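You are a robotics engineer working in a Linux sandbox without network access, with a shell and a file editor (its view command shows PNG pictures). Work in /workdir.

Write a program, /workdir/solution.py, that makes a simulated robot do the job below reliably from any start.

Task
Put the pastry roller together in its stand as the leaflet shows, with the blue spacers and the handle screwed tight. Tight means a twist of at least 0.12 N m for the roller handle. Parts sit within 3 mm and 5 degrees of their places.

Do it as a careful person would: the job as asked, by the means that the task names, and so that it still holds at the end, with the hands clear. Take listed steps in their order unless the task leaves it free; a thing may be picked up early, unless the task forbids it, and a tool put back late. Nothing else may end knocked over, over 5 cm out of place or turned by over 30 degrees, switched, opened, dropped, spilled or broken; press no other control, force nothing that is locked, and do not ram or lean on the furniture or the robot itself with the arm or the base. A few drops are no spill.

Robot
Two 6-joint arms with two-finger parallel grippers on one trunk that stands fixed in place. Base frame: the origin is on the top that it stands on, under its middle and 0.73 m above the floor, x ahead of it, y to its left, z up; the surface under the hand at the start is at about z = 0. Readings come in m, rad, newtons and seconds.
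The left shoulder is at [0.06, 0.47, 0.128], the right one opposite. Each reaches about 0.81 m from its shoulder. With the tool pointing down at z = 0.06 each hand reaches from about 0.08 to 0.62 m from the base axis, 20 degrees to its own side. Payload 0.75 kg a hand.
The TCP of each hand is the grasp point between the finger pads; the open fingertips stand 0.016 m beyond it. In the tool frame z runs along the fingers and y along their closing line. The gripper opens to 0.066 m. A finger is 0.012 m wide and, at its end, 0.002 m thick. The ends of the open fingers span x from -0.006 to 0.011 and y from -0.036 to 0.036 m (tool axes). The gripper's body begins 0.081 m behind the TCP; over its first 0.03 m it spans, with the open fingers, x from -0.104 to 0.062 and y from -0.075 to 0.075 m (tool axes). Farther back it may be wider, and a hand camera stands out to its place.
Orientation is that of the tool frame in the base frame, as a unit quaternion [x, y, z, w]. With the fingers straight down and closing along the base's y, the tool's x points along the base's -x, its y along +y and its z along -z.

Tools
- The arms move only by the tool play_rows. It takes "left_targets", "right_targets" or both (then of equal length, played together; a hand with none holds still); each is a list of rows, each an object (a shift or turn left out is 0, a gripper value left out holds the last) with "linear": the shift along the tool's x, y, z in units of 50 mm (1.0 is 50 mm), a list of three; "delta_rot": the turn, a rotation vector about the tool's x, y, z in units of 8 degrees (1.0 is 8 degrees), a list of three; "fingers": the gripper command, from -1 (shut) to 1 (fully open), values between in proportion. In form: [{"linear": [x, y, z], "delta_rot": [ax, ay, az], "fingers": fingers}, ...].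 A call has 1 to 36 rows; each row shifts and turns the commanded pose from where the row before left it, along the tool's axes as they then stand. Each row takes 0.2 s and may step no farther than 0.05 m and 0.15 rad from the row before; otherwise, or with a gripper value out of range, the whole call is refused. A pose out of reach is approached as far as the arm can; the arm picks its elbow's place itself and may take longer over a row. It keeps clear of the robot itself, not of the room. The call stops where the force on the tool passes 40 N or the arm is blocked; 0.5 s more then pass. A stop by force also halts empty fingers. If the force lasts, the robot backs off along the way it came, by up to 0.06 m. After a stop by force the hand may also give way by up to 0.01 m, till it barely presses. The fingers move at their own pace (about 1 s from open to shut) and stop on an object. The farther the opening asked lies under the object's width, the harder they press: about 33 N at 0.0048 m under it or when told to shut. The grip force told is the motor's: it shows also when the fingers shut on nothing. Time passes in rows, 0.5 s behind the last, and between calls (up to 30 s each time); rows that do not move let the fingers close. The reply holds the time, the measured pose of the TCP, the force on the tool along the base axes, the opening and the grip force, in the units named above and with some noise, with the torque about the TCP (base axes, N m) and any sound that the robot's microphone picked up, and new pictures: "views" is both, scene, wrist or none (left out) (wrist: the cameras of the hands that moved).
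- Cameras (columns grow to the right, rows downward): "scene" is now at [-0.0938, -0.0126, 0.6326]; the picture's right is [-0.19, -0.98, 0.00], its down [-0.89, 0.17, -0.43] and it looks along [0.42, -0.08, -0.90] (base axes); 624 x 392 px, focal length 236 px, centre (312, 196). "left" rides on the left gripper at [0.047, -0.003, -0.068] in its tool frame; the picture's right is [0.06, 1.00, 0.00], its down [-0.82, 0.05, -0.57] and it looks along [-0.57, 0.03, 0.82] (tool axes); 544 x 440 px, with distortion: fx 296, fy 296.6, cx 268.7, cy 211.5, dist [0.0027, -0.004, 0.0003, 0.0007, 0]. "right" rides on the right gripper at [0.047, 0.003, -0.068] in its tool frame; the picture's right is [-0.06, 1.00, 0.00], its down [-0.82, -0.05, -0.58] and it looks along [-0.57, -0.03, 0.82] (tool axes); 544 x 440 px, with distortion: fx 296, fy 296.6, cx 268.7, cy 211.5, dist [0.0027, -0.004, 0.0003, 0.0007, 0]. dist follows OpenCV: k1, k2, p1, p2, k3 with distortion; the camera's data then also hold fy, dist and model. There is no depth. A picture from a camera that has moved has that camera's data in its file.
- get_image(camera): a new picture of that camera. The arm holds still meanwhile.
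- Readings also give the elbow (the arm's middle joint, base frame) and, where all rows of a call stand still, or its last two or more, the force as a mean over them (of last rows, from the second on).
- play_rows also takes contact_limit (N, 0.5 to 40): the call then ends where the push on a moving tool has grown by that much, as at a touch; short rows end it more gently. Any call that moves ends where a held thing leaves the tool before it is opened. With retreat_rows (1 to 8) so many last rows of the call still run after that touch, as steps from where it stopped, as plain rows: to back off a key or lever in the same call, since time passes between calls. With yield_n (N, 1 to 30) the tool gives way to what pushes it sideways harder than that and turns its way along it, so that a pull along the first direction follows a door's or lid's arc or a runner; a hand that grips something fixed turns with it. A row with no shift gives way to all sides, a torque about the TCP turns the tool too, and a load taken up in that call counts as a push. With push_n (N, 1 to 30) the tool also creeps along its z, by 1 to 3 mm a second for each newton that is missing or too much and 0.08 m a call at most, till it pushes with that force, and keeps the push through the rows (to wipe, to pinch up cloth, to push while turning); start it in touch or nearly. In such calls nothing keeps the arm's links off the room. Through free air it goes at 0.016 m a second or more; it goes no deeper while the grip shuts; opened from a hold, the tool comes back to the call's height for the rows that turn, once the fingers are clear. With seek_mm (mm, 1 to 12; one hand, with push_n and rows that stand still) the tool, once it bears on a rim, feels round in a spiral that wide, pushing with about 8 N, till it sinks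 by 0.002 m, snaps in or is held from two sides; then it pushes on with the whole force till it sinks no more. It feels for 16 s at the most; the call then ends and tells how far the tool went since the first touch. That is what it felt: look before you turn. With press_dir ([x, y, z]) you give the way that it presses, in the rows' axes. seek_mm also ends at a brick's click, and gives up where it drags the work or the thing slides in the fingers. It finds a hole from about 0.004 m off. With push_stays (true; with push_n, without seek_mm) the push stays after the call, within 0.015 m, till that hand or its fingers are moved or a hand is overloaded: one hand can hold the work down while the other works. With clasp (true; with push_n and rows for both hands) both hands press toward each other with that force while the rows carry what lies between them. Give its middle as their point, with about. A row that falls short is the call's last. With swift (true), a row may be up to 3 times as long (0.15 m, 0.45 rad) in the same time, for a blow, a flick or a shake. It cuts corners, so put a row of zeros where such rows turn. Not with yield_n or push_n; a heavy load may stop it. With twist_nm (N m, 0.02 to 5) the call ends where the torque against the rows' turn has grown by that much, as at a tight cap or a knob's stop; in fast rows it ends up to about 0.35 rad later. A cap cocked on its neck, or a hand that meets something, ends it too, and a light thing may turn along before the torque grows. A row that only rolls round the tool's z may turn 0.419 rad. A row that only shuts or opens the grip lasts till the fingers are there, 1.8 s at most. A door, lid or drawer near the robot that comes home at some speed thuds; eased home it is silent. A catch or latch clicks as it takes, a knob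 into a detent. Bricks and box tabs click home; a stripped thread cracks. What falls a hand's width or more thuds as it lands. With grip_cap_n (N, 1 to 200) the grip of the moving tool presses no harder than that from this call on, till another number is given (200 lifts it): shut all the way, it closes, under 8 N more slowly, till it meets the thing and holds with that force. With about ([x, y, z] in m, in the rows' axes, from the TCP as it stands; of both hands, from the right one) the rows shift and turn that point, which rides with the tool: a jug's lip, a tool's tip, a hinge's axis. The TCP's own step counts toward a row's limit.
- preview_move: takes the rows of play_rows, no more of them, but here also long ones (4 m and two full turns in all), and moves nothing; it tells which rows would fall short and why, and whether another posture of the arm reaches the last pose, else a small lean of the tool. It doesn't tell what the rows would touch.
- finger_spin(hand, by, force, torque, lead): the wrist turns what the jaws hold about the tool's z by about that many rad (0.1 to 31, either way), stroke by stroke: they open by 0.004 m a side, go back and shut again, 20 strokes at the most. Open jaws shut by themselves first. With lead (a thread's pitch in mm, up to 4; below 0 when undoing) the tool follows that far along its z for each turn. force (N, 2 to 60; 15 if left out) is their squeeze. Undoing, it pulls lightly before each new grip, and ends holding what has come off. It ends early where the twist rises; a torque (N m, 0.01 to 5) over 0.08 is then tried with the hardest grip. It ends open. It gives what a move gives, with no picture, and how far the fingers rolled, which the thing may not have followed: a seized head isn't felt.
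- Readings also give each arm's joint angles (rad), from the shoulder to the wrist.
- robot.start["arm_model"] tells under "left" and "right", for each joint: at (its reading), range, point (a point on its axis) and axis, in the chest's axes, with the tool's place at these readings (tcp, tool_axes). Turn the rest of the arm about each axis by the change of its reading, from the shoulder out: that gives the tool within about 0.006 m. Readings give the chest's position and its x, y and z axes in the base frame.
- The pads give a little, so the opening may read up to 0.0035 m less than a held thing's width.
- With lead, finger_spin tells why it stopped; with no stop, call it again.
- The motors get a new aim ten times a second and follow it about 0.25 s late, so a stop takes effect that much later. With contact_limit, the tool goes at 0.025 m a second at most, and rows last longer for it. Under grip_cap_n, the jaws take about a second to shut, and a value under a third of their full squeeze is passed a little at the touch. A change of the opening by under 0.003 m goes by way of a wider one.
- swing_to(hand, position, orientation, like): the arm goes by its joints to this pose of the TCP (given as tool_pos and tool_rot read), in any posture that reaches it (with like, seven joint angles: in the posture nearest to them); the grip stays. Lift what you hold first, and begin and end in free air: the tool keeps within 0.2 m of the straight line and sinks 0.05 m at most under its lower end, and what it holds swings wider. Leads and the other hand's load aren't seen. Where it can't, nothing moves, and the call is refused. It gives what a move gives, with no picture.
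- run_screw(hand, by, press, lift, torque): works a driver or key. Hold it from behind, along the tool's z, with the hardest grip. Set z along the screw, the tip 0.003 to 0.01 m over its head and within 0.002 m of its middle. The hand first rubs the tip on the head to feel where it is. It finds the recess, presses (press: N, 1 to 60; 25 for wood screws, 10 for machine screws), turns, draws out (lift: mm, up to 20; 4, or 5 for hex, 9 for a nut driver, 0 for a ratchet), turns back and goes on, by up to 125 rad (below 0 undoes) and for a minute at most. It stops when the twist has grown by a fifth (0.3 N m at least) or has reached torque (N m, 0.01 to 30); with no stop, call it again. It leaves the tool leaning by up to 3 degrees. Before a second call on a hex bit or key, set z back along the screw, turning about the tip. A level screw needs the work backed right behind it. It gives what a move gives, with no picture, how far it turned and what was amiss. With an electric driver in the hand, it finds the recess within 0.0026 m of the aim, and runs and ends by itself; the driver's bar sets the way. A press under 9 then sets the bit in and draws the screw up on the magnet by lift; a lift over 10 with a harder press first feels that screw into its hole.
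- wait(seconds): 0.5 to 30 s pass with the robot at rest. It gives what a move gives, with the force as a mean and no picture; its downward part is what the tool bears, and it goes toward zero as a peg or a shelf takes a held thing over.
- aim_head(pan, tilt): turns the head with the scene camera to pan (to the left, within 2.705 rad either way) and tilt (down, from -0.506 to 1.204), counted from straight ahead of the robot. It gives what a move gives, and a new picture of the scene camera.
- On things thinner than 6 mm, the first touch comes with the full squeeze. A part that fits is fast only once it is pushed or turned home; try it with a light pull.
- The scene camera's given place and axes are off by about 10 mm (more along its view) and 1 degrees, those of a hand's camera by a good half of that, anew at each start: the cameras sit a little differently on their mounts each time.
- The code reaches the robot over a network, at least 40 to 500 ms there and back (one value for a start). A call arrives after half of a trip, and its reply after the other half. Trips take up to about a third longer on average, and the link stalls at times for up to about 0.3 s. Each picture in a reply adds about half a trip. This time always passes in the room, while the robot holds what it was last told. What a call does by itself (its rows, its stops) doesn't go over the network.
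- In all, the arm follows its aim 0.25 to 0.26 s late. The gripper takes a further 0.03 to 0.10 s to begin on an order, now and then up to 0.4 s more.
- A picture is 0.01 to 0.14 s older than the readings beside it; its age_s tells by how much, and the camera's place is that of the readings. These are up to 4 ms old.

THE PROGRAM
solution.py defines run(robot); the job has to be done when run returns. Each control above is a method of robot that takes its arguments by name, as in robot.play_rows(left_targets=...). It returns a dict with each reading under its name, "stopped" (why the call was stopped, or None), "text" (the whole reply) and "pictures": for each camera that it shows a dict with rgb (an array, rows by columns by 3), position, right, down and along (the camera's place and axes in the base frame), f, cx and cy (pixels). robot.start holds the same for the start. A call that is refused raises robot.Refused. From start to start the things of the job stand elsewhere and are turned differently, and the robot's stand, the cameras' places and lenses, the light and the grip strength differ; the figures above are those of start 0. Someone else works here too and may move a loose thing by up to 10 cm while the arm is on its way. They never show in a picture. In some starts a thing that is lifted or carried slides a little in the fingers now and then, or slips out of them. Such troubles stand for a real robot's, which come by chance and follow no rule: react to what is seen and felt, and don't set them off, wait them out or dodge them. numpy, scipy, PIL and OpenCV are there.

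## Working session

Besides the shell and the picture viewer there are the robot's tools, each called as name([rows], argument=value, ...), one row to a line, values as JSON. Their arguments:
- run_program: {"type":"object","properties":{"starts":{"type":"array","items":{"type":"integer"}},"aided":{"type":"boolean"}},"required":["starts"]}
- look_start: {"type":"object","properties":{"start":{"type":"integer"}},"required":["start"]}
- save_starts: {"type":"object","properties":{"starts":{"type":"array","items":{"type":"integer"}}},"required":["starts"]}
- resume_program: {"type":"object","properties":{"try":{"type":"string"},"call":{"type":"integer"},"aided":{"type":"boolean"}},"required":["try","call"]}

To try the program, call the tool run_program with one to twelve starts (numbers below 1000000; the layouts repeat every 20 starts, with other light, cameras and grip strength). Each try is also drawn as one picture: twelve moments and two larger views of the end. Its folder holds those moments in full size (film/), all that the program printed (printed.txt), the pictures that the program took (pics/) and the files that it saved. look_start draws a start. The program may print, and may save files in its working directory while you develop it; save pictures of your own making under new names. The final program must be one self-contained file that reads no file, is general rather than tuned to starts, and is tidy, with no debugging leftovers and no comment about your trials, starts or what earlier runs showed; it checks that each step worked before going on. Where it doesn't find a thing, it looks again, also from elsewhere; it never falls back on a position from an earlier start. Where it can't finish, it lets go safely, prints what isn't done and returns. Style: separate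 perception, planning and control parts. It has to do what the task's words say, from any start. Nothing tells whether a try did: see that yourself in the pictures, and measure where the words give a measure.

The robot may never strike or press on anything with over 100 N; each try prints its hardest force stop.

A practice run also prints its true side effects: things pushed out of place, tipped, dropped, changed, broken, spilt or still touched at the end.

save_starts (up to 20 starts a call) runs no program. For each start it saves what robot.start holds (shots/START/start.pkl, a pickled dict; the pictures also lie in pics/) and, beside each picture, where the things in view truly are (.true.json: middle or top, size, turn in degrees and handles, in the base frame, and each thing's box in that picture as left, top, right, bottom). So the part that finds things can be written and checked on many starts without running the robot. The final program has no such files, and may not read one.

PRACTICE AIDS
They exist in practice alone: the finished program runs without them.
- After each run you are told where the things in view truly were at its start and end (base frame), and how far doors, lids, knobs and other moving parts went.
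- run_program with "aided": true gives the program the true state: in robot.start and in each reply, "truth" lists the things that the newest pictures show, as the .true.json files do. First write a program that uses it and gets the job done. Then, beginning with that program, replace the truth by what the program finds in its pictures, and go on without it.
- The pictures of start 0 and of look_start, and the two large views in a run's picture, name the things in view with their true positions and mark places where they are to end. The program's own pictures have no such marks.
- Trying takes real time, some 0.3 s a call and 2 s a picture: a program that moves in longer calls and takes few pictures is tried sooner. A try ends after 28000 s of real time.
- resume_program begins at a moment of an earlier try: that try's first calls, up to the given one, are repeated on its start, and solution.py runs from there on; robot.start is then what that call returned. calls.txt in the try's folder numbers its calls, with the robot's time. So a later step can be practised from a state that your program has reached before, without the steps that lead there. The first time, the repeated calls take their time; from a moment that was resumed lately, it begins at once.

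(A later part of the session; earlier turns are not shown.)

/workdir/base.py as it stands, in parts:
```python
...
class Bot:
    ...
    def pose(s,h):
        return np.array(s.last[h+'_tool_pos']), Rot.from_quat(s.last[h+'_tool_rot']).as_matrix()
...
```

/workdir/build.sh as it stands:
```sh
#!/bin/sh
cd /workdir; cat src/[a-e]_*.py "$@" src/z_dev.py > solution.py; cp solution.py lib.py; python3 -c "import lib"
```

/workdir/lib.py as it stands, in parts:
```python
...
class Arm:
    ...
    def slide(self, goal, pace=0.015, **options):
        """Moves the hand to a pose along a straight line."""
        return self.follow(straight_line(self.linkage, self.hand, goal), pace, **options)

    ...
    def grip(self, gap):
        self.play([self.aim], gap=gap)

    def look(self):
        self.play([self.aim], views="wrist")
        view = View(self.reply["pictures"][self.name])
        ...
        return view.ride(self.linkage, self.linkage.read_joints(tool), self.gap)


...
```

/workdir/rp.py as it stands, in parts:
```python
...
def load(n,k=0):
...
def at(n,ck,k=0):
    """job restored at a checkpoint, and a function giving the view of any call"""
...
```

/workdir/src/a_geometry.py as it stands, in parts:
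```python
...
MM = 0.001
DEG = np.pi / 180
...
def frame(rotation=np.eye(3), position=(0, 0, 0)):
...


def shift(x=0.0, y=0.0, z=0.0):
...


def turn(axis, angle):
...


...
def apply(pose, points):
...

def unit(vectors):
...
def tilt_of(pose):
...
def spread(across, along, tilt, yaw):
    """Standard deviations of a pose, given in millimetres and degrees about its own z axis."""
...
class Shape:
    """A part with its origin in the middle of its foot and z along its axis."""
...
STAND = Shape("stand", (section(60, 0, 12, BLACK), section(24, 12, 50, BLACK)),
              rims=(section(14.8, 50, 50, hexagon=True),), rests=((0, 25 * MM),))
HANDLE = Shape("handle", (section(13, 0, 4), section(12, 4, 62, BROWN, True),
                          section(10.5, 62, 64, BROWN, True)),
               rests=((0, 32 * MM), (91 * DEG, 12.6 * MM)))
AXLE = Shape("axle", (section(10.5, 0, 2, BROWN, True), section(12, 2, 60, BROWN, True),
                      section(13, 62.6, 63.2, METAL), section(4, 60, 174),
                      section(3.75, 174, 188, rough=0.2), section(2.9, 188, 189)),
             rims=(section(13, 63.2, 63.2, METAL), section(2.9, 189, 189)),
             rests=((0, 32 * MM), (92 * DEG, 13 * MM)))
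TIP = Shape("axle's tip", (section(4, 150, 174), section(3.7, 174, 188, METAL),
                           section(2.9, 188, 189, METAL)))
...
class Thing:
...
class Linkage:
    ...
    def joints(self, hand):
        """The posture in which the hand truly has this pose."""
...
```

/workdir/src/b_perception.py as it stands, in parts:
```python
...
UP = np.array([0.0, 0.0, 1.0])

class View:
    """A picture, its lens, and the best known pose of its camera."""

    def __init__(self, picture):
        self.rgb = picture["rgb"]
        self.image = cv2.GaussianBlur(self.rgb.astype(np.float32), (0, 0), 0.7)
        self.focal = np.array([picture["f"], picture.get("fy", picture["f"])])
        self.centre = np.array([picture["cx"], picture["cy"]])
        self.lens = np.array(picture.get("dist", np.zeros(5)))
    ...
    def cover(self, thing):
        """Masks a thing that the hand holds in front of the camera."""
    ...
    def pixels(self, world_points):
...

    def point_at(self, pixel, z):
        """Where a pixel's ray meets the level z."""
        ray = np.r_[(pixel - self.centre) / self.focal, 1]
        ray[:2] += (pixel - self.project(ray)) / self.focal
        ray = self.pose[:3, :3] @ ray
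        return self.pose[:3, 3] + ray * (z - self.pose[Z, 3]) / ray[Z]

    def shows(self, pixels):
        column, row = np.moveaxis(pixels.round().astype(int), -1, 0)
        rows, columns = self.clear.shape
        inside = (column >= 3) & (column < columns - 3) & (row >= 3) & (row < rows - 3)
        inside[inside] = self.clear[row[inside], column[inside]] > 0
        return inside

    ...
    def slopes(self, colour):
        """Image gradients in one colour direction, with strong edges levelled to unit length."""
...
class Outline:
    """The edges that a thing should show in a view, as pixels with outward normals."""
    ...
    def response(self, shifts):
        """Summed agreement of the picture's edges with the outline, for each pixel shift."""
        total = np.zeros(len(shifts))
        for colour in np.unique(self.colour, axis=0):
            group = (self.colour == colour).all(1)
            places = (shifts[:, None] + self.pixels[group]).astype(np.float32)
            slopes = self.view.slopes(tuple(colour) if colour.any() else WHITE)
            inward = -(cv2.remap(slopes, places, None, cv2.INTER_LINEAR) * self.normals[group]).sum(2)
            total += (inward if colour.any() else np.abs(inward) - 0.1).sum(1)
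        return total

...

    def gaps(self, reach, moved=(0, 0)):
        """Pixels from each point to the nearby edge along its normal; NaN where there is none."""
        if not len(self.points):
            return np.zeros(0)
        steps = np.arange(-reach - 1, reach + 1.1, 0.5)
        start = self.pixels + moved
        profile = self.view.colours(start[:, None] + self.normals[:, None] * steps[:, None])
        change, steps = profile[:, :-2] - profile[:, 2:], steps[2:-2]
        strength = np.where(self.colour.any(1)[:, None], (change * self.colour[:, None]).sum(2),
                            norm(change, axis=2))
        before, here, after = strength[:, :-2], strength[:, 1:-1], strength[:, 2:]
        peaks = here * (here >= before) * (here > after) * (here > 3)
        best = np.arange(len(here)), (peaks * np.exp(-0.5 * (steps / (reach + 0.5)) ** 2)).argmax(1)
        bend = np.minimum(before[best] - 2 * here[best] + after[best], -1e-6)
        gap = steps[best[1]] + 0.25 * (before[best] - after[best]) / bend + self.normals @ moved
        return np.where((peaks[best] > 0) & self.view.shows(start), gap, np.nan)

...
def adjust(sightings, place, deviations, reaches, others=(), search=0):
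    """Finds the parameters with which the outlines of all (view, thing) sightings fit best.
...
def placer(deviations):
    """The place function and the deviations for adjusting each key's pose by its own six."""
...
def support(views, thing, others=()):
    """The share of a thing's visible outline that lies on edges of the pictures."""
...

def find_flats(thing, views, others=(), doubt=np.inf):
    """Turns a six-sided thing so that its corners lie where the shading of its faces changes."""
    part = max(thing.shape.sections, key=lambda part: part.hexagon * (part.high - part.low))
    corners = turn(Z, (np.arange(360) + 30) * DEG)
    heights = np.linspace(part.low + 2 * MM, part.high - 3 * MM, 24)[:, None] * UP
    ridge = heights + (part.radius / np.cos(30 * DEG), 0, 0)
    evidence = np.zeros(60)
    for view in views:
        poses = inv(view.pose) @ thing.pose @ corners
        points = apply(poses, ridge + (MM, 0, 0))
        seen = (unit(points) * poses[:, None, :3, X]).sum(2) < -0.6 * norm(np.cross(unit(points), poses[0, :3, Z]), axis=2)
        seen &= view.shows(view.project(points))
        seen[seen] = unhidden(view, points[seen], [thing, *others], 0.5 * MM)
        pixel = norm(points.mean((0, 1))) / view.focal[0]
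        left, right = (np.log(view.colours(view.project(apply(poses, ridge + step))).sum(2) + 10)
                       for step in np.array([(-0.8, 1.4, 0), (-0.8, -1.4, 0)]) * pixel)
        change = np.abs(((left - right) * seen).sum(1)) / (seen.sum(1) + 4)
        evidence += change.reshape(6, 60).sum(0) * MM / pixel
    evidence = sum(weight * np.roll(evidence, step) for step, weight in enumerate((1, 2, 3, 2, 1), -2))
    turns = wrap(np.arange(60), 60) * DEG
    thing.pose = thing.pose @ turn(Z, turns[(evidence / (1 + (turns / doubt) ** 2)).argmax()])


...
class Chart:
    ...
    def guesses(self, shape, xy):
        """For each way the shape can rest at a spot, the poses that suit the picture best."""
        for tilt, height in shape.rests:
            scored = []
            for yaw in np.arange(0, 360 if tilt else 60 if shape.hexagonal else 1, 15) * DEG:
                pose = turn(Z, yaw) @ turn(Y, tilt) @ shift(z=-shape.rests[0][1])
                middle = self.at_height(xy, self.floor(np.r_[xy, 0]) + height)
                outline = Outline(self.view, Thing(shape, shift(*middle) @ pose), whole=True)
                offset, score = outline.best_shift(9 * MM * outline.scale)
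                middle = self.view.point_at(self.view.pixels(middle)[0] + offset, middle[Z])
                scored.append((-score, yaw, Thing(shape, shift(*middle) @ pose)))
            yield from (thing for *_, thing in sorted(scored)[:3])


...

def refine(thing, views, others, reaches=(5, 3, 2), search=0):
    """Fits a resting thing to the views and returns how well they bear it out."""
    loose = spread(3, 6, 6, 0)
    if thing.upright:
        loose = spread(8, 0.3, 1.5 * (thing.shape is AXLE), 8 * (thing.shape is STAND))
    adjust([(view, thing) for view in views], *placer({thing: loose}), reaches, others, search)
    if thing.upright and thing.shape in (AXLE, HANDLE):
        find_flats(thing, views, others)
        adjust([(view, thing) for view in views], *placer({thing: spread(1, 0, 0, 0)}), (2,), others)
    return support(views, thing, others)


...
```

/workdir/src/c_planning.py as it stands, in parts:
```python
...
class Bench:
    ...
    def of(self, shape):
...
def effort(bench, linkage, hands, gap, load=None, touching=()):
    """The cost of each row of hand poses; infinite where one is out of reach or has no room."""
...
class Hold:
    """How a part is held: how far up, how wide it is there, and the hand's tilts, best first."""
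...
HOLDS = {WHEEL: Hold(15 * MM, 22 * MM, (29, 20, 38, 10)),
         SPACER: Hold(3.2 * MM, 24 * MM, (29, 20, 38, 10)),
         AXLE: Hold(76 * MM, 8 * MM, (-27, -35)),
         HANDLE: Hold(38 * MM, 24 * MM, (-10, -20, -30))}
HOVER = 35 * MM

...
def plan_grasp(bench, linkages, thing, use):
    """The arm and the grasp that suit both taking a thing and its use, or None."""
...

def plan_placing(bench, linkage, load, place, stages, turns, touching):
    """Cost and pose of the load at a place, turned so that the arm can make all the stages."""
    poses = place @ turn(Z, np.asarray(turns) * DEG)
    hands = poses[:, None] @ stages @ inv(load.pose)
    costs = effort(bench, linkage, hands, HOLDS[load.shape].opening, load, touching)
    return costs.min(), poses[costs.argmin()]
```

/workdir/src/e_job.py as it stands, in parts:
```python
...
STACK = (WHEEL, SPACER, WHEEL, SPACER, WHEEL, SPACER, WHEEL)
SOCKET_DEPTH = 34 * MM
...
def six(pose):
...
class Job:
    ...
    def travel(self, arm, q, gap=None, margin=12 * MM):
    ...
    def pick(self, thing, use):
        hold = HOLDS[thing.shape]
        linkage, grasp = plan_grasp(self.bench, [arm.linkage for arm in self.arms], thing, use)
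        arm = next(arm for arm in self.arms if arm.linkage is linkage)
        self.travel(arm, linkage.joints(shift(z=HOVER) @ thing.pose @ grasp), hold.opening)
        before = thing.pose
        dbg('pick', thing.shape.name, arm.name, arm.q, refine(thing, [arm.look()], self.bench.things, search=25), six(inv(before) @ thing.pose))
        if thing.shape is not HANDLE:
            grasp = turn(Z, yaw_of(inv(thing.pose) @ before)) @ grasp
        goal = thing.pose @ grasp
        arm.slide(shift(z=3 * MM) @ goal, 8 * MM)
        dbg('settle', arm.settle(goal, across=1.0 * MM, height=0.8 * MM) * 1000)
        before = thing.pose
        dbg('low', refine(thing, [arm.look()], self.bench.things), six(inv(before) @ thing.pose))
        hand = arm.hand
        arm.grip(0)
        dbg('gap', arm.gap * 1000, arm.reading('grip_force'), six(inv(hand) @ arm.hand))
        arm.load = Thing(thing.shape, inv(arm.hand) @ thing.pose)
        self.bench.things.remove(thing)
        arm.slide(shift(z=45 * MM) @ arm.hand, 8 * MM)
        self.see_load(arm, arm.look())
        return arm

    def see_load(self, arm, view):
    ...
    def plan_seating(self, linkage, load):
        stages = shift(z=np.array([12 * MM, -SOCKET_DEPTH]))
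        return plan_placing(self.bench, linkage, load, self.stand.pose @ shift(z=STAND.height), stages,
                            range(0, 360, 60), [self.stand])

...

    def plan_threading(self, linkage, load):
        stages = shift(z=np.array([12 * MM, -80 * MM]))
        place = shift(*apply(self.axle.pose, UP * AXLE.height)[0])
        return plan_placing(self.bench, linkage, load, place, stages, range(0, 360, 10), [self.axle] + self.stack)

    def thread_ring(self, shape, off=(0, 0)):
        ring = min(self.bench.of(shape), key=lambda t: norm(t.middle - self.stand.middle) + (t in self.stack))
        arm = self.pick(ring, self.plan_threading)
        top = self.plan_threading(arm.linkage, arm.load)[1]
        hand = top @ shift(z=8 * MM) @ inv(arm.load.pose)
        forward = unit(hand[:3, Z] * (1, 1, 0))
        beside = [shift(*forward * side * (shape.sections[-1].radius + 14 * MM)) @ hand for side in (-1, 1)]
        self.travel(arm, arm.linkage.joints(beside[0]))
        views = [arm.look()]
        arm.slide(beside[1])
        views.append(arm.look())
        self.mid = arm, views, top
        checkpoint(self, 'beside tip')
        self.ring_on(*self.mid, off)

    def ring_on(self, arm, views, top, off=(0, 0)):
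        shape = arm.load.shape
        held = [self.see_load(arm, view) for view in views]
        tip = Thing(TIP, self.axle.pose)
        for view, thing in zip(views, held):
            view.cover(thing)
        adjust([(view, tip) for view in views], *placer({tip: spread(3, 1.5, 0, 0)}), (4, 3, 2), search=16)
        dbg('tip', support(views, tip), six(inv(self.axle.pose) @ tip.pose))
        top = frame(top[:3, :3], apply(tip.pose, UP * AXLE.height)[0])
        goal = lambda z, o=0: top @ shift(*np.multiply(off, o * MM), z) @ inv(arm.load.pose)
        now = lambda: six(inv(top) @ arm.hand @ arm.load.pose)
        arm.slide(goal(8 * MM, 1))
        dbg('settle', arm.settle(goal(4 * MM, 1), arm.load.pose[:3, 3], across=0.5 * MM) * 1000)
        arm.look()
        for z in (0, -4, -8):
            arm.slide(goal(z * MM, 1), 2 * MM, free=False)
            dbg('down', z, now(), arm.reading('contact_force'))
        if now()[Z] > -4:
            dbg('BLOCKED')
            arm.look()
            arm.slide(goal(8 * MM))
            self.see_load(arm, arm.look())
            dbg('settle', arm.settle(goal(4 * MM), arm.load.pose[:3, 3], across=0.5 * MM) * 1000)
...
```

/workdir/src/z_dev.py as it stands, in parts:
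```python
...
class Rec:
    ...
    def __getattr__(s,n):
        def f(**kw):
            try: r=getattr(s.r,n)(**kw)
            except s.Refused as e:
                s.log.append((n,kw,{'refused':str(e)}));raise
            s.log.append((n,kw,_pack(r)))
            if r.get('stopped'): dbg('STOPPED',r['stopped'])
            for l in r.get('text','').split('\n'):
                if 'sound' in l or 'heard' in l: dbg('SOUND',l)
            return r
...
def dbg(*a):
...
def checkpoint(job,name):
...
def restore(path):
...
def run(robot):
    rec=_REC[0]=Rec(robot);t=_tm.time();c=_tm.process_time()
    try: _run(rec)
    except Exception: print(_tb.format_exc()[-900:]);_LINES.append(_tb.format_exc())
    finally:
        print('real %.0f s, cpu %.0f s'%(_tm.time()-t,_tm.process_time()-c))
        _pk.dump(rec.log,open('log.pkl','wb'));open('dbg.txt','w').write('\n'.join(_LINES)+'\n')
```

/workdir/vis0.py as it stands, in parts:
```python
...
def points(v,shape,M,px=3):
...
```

View /workdir/v/a.png

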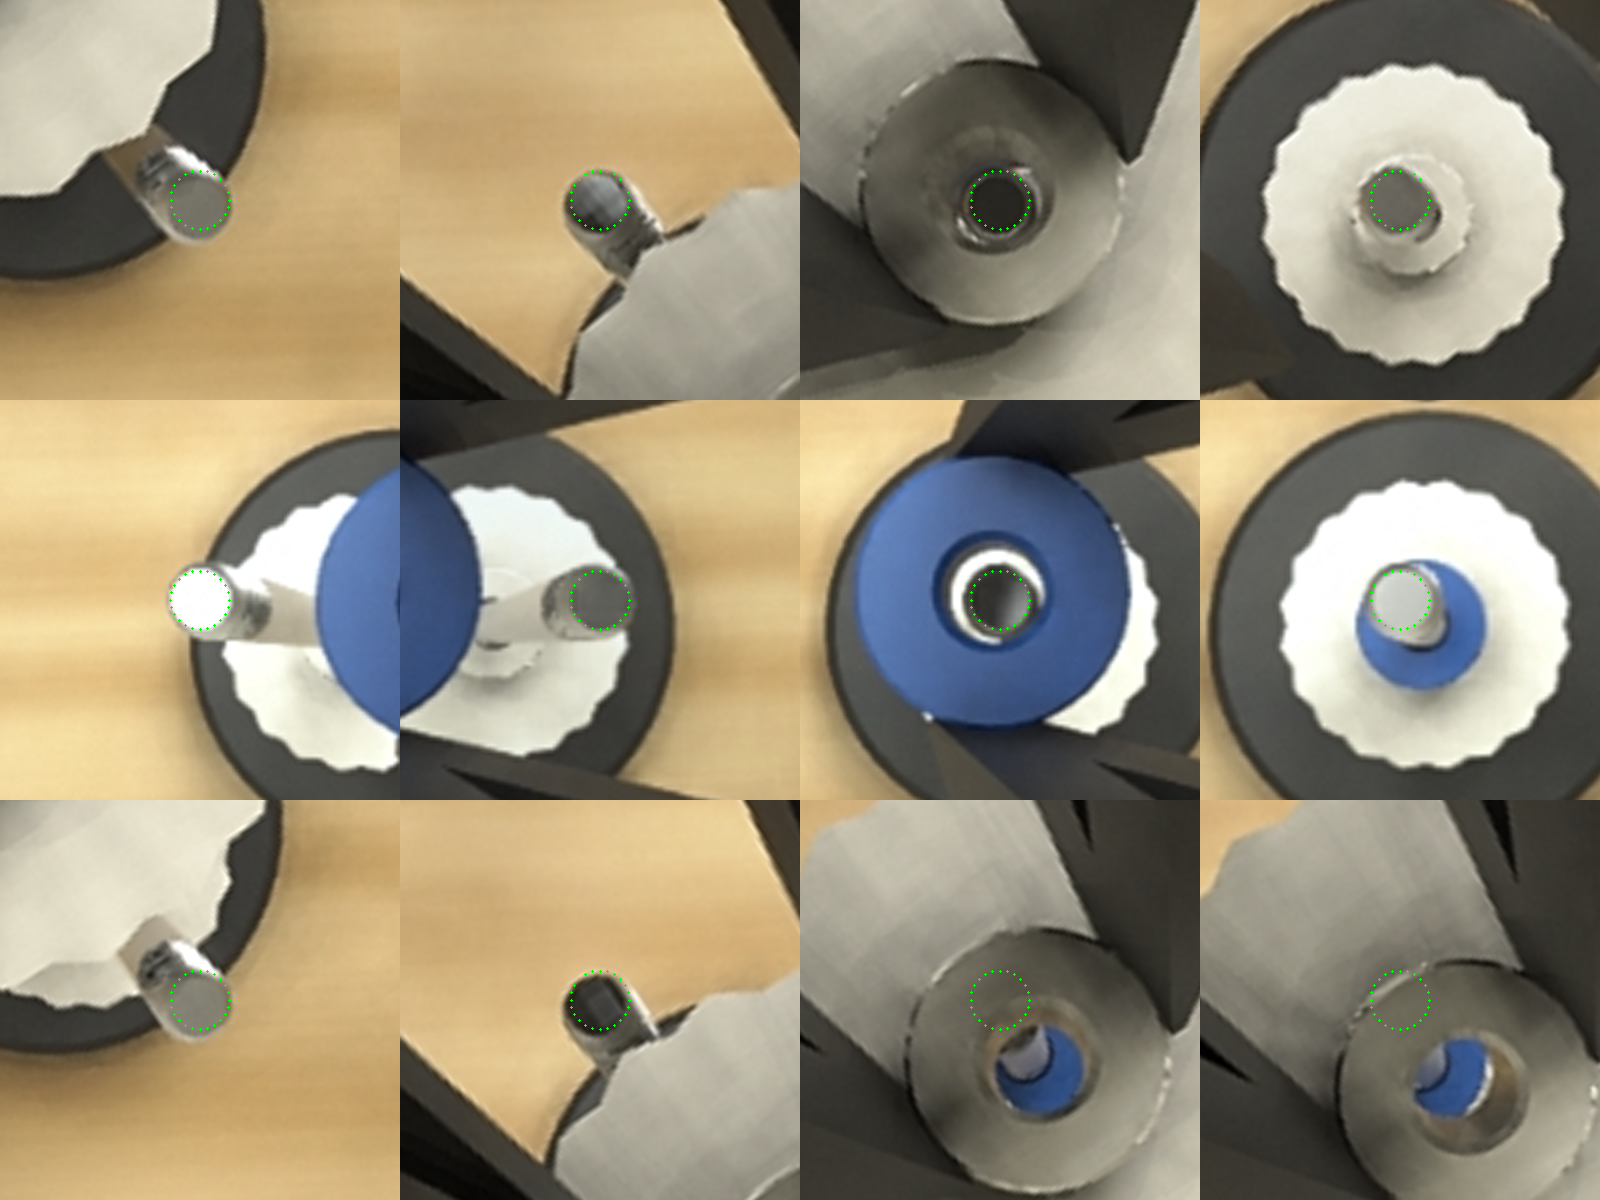

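```bash
cd /workdir; python3 - <<'E'
s=open('src/b_perception.py').read()
a=s.index("    def point_at(");b=s.index("    def shows(")
s=s[:a]+s[b:]
a=s.index("            slopes = self.view.slopes(tuple");b=s.index("    def gaps(")
s=s[:a]+'''            inward = [-(cv2.remap(self.view.slopes(way), places, None, cv2.INTER_LINEAR)
                        * self.normals[group]).sum(2)
                      for way in ([tuple(colour)] if colour.any() else [SHADE, WOOD])]
            total += (inward[0] if colour.any() else np.abs(inward).mean(0) - 0.1).sum(1)
        return total / max(len(self.points), 12)

    def best_shift(self, reach):
        shifts = square_grid(reach, 1.5)
        score = self.response(shifts)
        return shifts[score.argmax()], score.max()

'''+s[b:]
s=s.replace("Summed agreement","Mean agreement")
s=s.replace("class View:",'''def square_grid(reach, step):
    steps = np.linspace(-reach, reach, 2 * int(min(reach / step + 1, 60)) + 1)
    return np.stack(np.meshgrid(steps, steps), -1).reshape(-1, 2)


class View:''')
s=s.replace("def find_flats(",'''def hunt(thing, views, reach):
    """Slides a thing, level, to where the views match its outline best; returns how well they do."""
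    outlines = [Outline(view, thing, whole=True) for view in views]
    shifts = np.insert(square_grid(reach, 1.5 / outlines[0].scale), Z, 0, 1)
    score = np.zeros(len(shifts))
    for view, outline in zip(views, outlines):
        if len(outline.points):
            centre = apply(thing.pose, outline.points.mean(0))
            score += outline.response(view.pixels(centre + shifts) - view.pixels(centre))
    thing.pose = shift(*shifts[score.argmax()]) @ thing.pose
    return score.max() / len(views)


def find_flats(''')
a=s.index("                outline = Outline(self.view, Thing(shape");b=s.index("            yield from (thing for")
s=s[:a]+'''                thing = Thing(shape, shift(*middle) @ pose)
                scored.append((-hunt(thing, [self.view], 9 * MM), yaw, thing))
'''+s[b:]
s=s.replace("def refine(thing, views, others, reaches=(5, 3, 2), search=0):","def refine(thing, views, others):")
s=s.replace("*placer({thing: loose}), reaches, others, search)","*placer({thing: loose}), (5, 3, 2), others)")
open('src/b_perception.py','w').write(s)

s=open('src/a_geometry.py').read()
a=s.index("TIP = ");b=s.index("CUP = ")
s=s[:a]+'''TIP = Shape("axle's tip", (section(3.7, -15, -1), section(2.9, -1, 0)))
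'''+s[b:]
open('src/a_geometry.py','w').write(s)

s=open('src/c_planning.py').read()
a=s.index("def plan_placing(")
s=s[:a]+'''def beside(hands):
    """Poses to the left and right of each hand, from which its camera sees what lies below it."""
    level = unit(hands[..., :3, :2].swapaxes(-1, -2) * (1, 1, 0))
    return frame(position=np.array([(-18, 45), (-18, -45)]) * MM @ level) @ hands[..., None, :, :]


def plan_placing(bench, linkage, load, place, depth, turns, touching):
    """Cost and pose of the load at a place, turned so that the arm can bring it down there."""
    poses = place @ turn(Z, np.asarray(turns) * DEG)
    hands = poses[:, None] @ shift(z=np.array([APPROACH, -depth])) @ inv(load.pose)
    if load.shape is not AXLE:
        hands = np.concatenate([beside(hands[:, 0]), hands], 1)
    costs = effort(bench, linkage, hands, HOLDS[load.shape].opening, load, touching)
    return costs.min(), poses[costs.argmin()]


'''
s=s.replace("HOVER = 35 * MM","HOVER, APPROACH = 35 * MM, 10 * MM")
s=s.replace("Hold(38 * MM, 24 * MM, (-10, -20, -30))","Hold(14 * MM, 24 * MM, (0, -3, -6, -9, -12, -16))")
open('src/c_planning.py','w').write(s)

s=open('src/e_job.py').read()
s=s.replace("""        stages = shift(z=np.array([12 * MM, -SOCKET_DEPTH]))
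""","").replace("shift(z=STAND.height), stages,","shift(z=STAND.height), SOCKET_DEPTH,")
s=s.replace("refine(thing, [arm.look()], self.bench.things, search=25)","hunt(thing, views, 10 * MM), refine(thing, views, self.bench.things)")
s=s.replace("        before = thing.pose\n        dbg('pick'","        before, views = thing.pose, [arm.look()]\n        dbg('pick'")
a=s.index("        before = thing.pose\n        dbg('low'");b=s.index("        hand = arm.hand\n        arm.grip(0)")
s=s[:a]+s[b:]
a=s.index("    def plan_threading(");b=s.index("        top = frame(top[:3, :3], apply(tip")
s=s[:a]+'''    def plan_threading(self, linkage, load):
        place = shift(*apply(self.axle.pose, UP * AXLE.height)[0])
        depth = min(AXLE.height - 64 * MM - sum(t.shape.height for t in self.stack), 80 * MM)
        return plan_placing(self.bench, linkage, load, place, depth, range(0, 360, 10), [self.axle] + self.stack)

    def see_tip(self, arm):
        top = self.plan_threading(arm.linkage, arm.load)[1]
        sides = sorted(beside(top @ shift(z=APPROACH) @ inv(arm.load.pose)), key=lambda hand: norm((hand - arm.hand)[:3, 3]))
        self.travel(arm, arm.linkage.joints(sides[0]))
        views = [arm.look()]
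        arm.slide(sides[1])
        views.append(arm.look())
        tip = Thing(TIP, self.axle.pose @ shift(z=AXLE.height))
        for view in views:
            view.cover(self.see_load(arm, view))
        before = tip.pose
        score = hunt(tip, views, 3.5 * MM)
        adjust([(view, tip) for view in views], *placer({tip: spread(2, 1.5, 0, 0)}), (3, 2, 2))
        dbg('tip', score, support(views, tip), six(inv(before) @ tip.pose), arm.q)
        return frame(top[:3, :3], tip.pose[:3, 3])

    def thread_ring(self, shape, off=(0, 0)):
        ring = min(self.bench.of(shape), key=lambda t: norm(t.middle - self.stand.middle) + (t in self.stack))
        arm = self.pick(ring, self.plan_threading)
        top = self.see_tip(arm)
'''+s[s.index("\n",b)+1:]
s=s.replace("across=0.5 * MM) * 1000)\n        arm.look()\n","across=0.5 * MM) * 1000)\n")
open('src/e_job.py','w').write(s)
s=open('src/z_dev.py').read()
s=s.replace("            try: r=getattr(s.r,n)(**kw)\n","            try: t=_tm.time();r=getattr(s.r,n)(**kw);r['real']=_tm.time()-t\n")
s=s.replace("print(_tb.format_exc()[-900:])","print(_tb.format_exc()[-250:])")
open('src/z_dev.py','w').write(s)
E
cat > x1.py <<'E'
def run(robot):
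    job = restore('/workdir/runs/010_start6/ck_149.pkl')
    for sh,off in list(zip(STACK,[(0,0),(0,0),(1.2,0),(0,1.5),(0,-2),(-2.2,0),(0,0)]))[2:]:
        job.thread_ring(sh,off)
        checkpoint(job,'ring')
    arm=job.pick(job.bench.of(HANDLE)[0],job.plan_threading)
    job.top=job.see_tip(arm)
    checkpoint(job,'handle beside')
E
./build.sh x1.py;  python3 - <<'E'
from rp import *
job,view,log=at(10,166)
for I in((103,105),(164,166)):
    views=[view(i) for i in I];tip=Thing(TIP,job.axle.pose@shift(z=AXLE.height));b=tip.pose
    for v in views: v.cover(job.see_load(job.arms[1],v))
    print(hunt(tip,views,3.5*MM),six(inv(b)@tip.pose));adjust([(view, tip) for view in views], *placer({tip: spread(2, 1.5, 0, 0)}), (3, 2, 2));print(support(views,tip),six(inv(b)@tip.pose))
lk,g=plan_grasp(job.bench,[a.linkage for a in job.arms],job.bench.of(HANDLE)[0],lambda l,ld:plan_placing(job.bench,l,ld,shift(*tip.pose[:3,3]),.015,range(0,360,10),[job.axle]));print(lk.shoulder,lk.palm,lk.upper,lk.fore,tilt_of(g)/DEG)
E
```

```text
[166] load 0.75 [-0.76  0.36  0.92  0.58 -0.14 -0.  ] gap 20.80
[166] load 0.79 [ 0.06  0.01  0.78  0.2  -0.12  0.  ] gap 20.80
0.39271915792798334 [-0.56 -0.61 -0.01 -0.   -0.    0.  ]
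0.9024390243902439 [-0.33 -0.52  0.04 -0.   -0.    0.  ]
[166] load 0.76 [ 0.77 -0.34 -0.46 -0.37  0.11  0.  ] gap 20.80
[166] load 0.82 [-0.08  0.01 -0.19  0.01  0.25 -0.  ] gap 20.80
0.4096218699387809 [-0.56 -0.61 -0.01 -0.   -0.    0.  ]
0.9047619047619048 [-0.47 -0.75 -0.36 -0.   -0.    0.  ]
[ 0.06 -0.47  0.13] 0.19981886797797646 0.3058748273395508 0.29995267960129973 168.00000000000003
```

```bash
cd /workdir; ls runs; cat x1.py; ./build.sh x1.py; tail -75 src/e_job.py | head -40
```

```text
002_start0
003_start6
004_start6
005_start26
006_start6
007_start6
008_start6
009_start6
010_start6
def run(robot):
    job = restore('/workdir/runs/010_start6/ck_149.pkl')
    for sh,off in list(zip(STACK,[(0,0),(0,0),(1.2,0),(0,1.5),(0,-2),(-2.2,0),(0,0)]))[2:]:
        job.thread_ring(sh,off)
        checkpoint(job,'ring')
    arm=job.pick(job.bench.of(HANDLE)[0],job.plan_threading)
    job.top=job.see_tip(arm)
    checkpoint(job,'handle beside')
            now = six(inv(self.stand.pose @ seat) @ arm.hand @ arm.load.pose)
            dbg('down', z, now, arm.reading('contact_force'))
            if now[Z] - z > 5:
                break
        held = self.see_load(arm, arm.look())
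        if now[Z] > -20:
            raise Setback('blocked')
        arm.grip(HOLDS[AXLE].opening)
        arm.load, self.axle = None, held
        self.bench.things.append(held)
        before = held.pose
        adjust([(arm.look(), held)], *placer({held: spread(1, 3, 1, 3)}), (6, 4, 2, 2), self.bench.things)
        dbg('axle', six(inv(self.stand.pose @ seat) @ held.pose))
        arm.slide(shift(z=0.09) @ arm.hand)
        arm.look()

    def plan_threading(self, linkage, load):
        place = shift(*apply(self.axle.pose, UP * AXLE.height)[0])
        depth = min(AXLE.height - 64 * MM - sum(t.shape.height for t in self.stack), 80 * MM)
        return plan_placing(self.bench, linkage, load, place, depth, range(0, 360, 10), [self.axle] + self.stack)

    def see_tip(self, arm):
        top = self.plan_threading(arm.linkage, arm.load)[1]
        sides = sorted(beside(top @ shift(z=APPROACH) @ inv(arm.load.pose)), key=lambda hand: norm((hand - arm.hand)[:3, 3]))
        self.travel(arm, arm.linkage.joints(sides[0]))
        views = [arm.look()]
        arm.slide(sides[1])
        views.append(arm.look())
        tip = Thing(TIP, self.axle.pose @ shift(z=AXLE.height))
        for view in views:
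            view.cover(self.see_load(arm, view))
        before = tip.pose
        score = hunt(tip, views, 3.5 * MM)
        adjust([(view, tip) for view in views], *placer({tip: spread(2, 1.5, 0, 0)}), (3, 2, 2))
        dbg('tip', score, support(views, tip), six(inv(before) @ tip.pose), arm.q)
        return frame(top[:3, :3], tip.pose[:3, 3])

    def thread_ring(self, shape, off=(0, 0)):
        ring = min(self.bench.of(shape), key=lambda t: norm(t.middle - self.stand.middle) + (t in self.stack))
        arm = self.pick(ring, self.plan_threading)
```

```bash
cd /workdir && ls && wc -l src/*.py && cat src/a_geometry.py
```

```text
base.py
build.sh
exp1.py
lib.py
mont.py
o1.py
o2.py
o3.py
o4.py
o5.py
o6.py
o7.py
pics
rp.py
runs
shots
solution.py
src
start0
t1.py
t2.py
t3.py
v
vis0.py
x1.py
  257 src/a_geometry.py
  482 src/b_perception.py
  211 src/c_planning.py
  146 src/d_control.py
  222 src/e_job.py
   63 src/z_dev.py
 1381 total
"""Assembles the pastry roller: axle into the stand, wheels and blue spacers in turn, handle on top.

The file has five parts: shapes and kinematics, perception, planning, control, and the job itself.
Poses are 4 x 4 matrices, lengths are in metres and angles in radians.
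"""
from dataclasses import dataclass, field
from functools import partial

import cv2
import numpy as np
from numpy.linalg import inv, norm
from scipy.spatial.transform import Rotation

MM = 0.001
DEG = np.pi / 180
X, Y, Z = 0, 1, 2


class Setback(Exception):
    """A step did not work out; the job looks at the bench afresh and tries it again."""


# ======================================================================================
# Shapes and kinematics
# ======================================================================================

def frame(rotation=np.eye(3), position=(0, 0, 0)):
    rotation, position = np.asarray(rotation, float), np.asarray(position, float)
    pose = np.zeros(np.broadcast_shapes(rotation.shape[:-2], position.shape[:-1]) + (4, 4))
    pose[..., :3, :3], pose[..., :3, 3], pose[..., 3, 3] = rotation, position, 1
    return pose


def shift(x=0.0, y=0.0, z=0.0):
    return frame(position=np.stack(np.broadcast_arrays(x, y, z), -1))


def turn(axis, angle):
    i, j = (axis + 1) % 3, (axis + 2) % 3
    pose = np.tile(np.eye(4), np.shape(angle) + (1, 1))
    pose[..., i, i] = pose[..., j, j] = np.cos(angle)
    pose[..., j, i], pose[..., i, j] = np.sin(angle), -np.sin(angle)
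    return pose


def nudge(six):
    """The pose made of a shift and a rotation vector."""
    return frame(Rotation.from_rotvec(six[..., 3:]).as_matrix(), six[..., :3])


def as_six(pose):
    spin = Rotation.from_matrix(pose[..., :3, :3]).as_rotvec()
    return np.concatenate([pose[..., :3, 3], spin], -1)


def apply(pose, points):
    return points @ pose[..., :3, :3].swapaxes(-1, -2) + pose[..., None, :3, 3]


def unit(vectors):
    return vectors / (norm(vectors, axis=-1, keepdims=True) + 1e-12)


def wrap(angle, period=2 * np.pi):
    return (angle + period / 2) % period - period / 2


def tilt_of(pose):
    return np.arccos(np.clip(pose[..., Z, Z], -1, 1))


def yaw_of(pose):
    return np.arctan2(pose[..., Y, X], pose[..., X, X])


def spread(across, along, tilt, yaw):
    """Standard deviations of a pose, given in millimetres and degrees about its own z axis."""
    return np.array([across * MM, across * MM, along * MM, tilt * DEG, tilt * DEG, yaw * DEG])


@dataclass(frozen=True)
class Section:
    """A round or hexagonal length of a part; radius is measured to the flats."""
    radius: float
    low: float
    high: float
    colour: tuple = (0, 0, 0)  # RGB direction in which it stands out, zero where unknown
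    hexagon: bool = False
    rough: float = 0.0


def section(radius, low, high, colour=(0, 0, 0), hexagon=False, rough=0.1):
    return Section(radius * MM, low * MM, high * MM, colour, hexagon, rough * MM)


@dataclass(frozen=True, eq=False)
class Shape:
    """A part with its origin in the middle of its foot and z along its axis."""
    name: str
    sections: tuple = ()
    rims: tuple = ()  # edges that lie inside the silhouette, seen from above
    bore: float = 0.0  # radius of a hole right through
    lines: tuple = ()  # straight edges as (from, to, a point on the inner side, colour)
    rests: tuple = ()  # the ways it can lie, as (tilt, height of its coloured part's middle)

    @property
    def height(self):
        return max((part.high for part in self.sections), default=0)

    @property
    def hexagonal(self):
        return any(s.hexagon for s in self.sections + self.rims)


WHITE, BLACK, BLUE, RED = (0, .3, 1), (-1, -.6, 0), (-1, -.3, .6), (.4, -1, -.2)
BROWN, WOOD, METAL, SHADE = (.85, -1, -.2), (1, .2, -1), (-.7, .1, 1), (-1, -1, -1)

WHEEL = Shape("wheel", (section(10.9, 0, 20, WHITE), section(27.7, 9.5, 10.5, WHITE, rough=0.4)),
              rims=(section(10.8, 19.7, 19.7),), bore=4.3 * MM,
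              rests=((0, 10 * MM), (28 * DEG, 14 * MM)))
SPACER = Shape("blue spacer", (section(12, 0, 10, BLUE),), bore=4.3 * MM,
               rests=((0, 5 * MM), (90 * DEG, 12 * MM)))
RED_SPACER = Shape("red spacer", (section(12, 0, 20, RED),), rests=((0, 10 * MM),))
STAND = Shape("stand", (section(60, 0, 12, BLACK), section(24, 12, 50, BLACK)),
              rims=(section(14.8, 50, 50, hexagon=True),), rests=((0, 25 * MM),))
HANDLE = Shape("handle", (section(13, 0, 4), section(12, 4, 62, BROWN, True),
                          section(10.5, 62, 64, BROWN, True)),
               rests=((0, 32 * MM), (91 * DEG, 12.6 * MM)))
AXLE = Shape("axle", (section(10.5, 0, 2, BROWN, True), section(12, 2, 60, BROWN, True),
                      section(13, 62.6, 63.2, METAL), section(4, 60, 174),
                      section(3.75, 174, 188, rough=0.2), section(2.9, 188, 189)),
             rims=(section(13, 63.2, 63.2, METAL), section(2.9, 189, 189)),
             rests=((0, 32 * MM), (92 * DEG, 13 * MM)))
TIP = Shape("axle's tip", (section(3.7, -15, -1), section(2.9, -1, 0)))
CUP = Shape("cup", (section(23.3, 0, 30, SHADE),), rests=((0, 15 * MM),))

BOARD_SIZE, BOARD_TOP = np.array([0.34, 0.76]), 9 * MM
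BOARD_CORNERS = np.c_[np.array([(1, 1), (-1, 1), (-1, -1), (1, -1)]) * BOARD_SIZE / 2, np.zeros(4)]
BOARD = Shape("board", lines=tuple((BOARD_CORNERS[i - 1], BOARD_CORNERS[i], np.zeros(3), WOOD)
                                   for i in range(4)))

FULL_GAP = 66 * MM
# Cross-sections of a finger in the tool frame: z, least x, greatest x, inner y, outer y.
FINGER = np.array([(16, -2.24, 7.8, 0, 1.63), (-20, -15.35, 14.8, 3.66, 17.8),
                   (-40, -22.6, 20, 5.6, 27), (-58, -26, 26, 7, 28)]) * MM


def finger_corners(gap, side, levels=FINGER):
    return np.array([[(x, side * (gap / 2 + y), z) for x in (x0, x1) for y in (y0, y1)]
                     for z, x0, x1, y0, y1 in levels])


def finger_shape(gap):
    """The edges of both fingertips that the hand's camera sees against the background."""
    lines = []
    for side in (1, -1):
        tip, root = finger_corners(gap, side)[:2]
        inside = (tip.mean(0) + root.mean(0)) / 2
        lines += [(a, b, inside, SHADE)
                  for a, b in ((tip[0], root[0]), (tip[0], tip[2]), (tip[3], root[3]))]
    return Shape("fingers", lines=tuple(lines))


@dataclass(eq=False)
class Thing:
    shape: Shape
    pose: np.ndarray

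    @property
    def middle(self):
        return (self.pose @ shift(z=self.shape.height / 2))[:3, 3]

    @property
    def upright(self):
        return tilt_of(self.pose) < 10 * DEG

    @property
    def lying(self):
        return tilt_of(self.pose) > 55 * DEG


class Linkage:
    """One arm: the pose that its joints read as, and the pose that hand and camera truly have."""

    # Spread of the errors: base pose, joint zeros, sag of shoulder and elbow, camera mount.
    ERROR_SPREAD = np.r_[spread(5, 3, .4, .4), np.full(6, .03), .03, .03, spread(5, 5, .6, .6)]

    def __init__(self, model, chest, mount):
        points = np.array(model["point"]) + chest
        upper = points[3] - points[1]
        outward = np.cross(model["axis"][1], (0, 0, 1))
        self.shoulder = points[1]
        self.upper, self.fore = norm(upper), norm(points[5] - points[3])
        self.palm = norm(np.add(model["tcp"], chest) - points[5])
        self.crook = np.arctan2(upper @ outward, upper[Z]) - model["at"][1]
        self.signs = np.where([1, 0, 0, 1, 0, 1], np.sign(model["axis"][0][Z]), 1)
        self.limits = np.delete(np.array(model["range"]), 2, 0)
        self.mount = mount  # the camera in the tool frame, as read
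        self.jaws = inv(mount)  # the tool frame in the camera, as seen
        self.errors = np.zeros(len(self.ERROR_SPREAD))

    def elbow(self, q):
        return (shift(*self.shoulder) @ turn(Z, q[..., 0]) @ turn(Y, q[..., 1] + self.crook)
                @ shift(z=self.upper) @ turn(Y, q[..., 2] - self.crook))

    def read_pose(self, q):
        return (self.elbow(q) @ shift(z=self.fore) @ turn(Z, q[..., 3]) @ turn(Y, q[..., 4])
                @ shift(z=self.palm) @ turn(Z, q[..., 5]))

    def read_joints(self, pose):
        """The elbow-up posture that reads as this pose."""
        wrist = pose[..., :3, 3] - self.palm * pose[..., :3, Z] - self.shoulder
        far = norm(wrist, axis=-1)
        cosine = (far ** 2 - self.upper ** 2 - self.fore ** 2) / (2 * self.upper * self.fore)
        bend = np.arccos(np.clip(cosine, -1, 1))
        lift = np.arctan2(self.fore * np.sin(bend), self.upper + self.fore * np.cos(bend))
        q = np.zeros(np.shape(far) + (6,))
        q[..., 0] = np.arctan2(wrist[..., Y], wrist[..., X])
        q[..., 1] = np.arccos(wrist[..., Z] / far) - lift - self.crook
        q[..., 2] = bend + self.crook
        rest = inv(self.elbow(q)) @ pose
        q[..., 3] = np.arctan2(rest[..., Y, Z], rest[..., X, Z])
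        q[..., 4] = tilt_of(rest)
        q[..., 5] = np.arctan2(rest[..., Z, Y], -rest[..., Z, X])
        return q

    def levers(self, q):
        """How far the wrist hangs out from the shoulder and from the elbow."""
        fore = self.fore * np.sin(q[..., 1] + q[..., 2])
        return np.stack([fore + self.upper * np.sin(q[..., 1] + self.crook), fore], -1)

    def camera(self, q, errors=None):
        errors = self.errors if errors is None else errors
        true = q + errors[6:12]
        true[..., 1:3] += errors[12:14] * self.levers(q)
        foot = shift(*self.shoulder[:2])
        base = foot @ nudge(errors[:6]) @ inv(foot)
        return base @ self.read_pose(true) @ self.mount @ nudge(errors[14:])

    def hand(self, q):
        return self.camera(q) @ self.jaws

    def joints(self, hand):
        """The posture in which the hand truly has this pose."""
        q = self.read_joints(hand)
        for _ in range(4):
            q = self.read_joints(hand @ inv(self.hand(q)) @ self.read_pose(q))
        return q

    def freedom(self, q):
        """Angle left before a joint limit, a stretched elbow or a straight wrist."""
        low = np.maximum(self.limits[:, 0] + .05, (-1.9, -1.0, .5, -2.0, .35, -np.pi))
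        high = np.minimum(self.limits[:, 1] - .05, (1.9, np.pi, 2.85, 2.0, np.pi, np.pi))
        folded = (self.levers(q)[..., 0] - 0.12) * 5
        return np.minimum(np.minimum(q - low, high - q).min(-1), folded)
```

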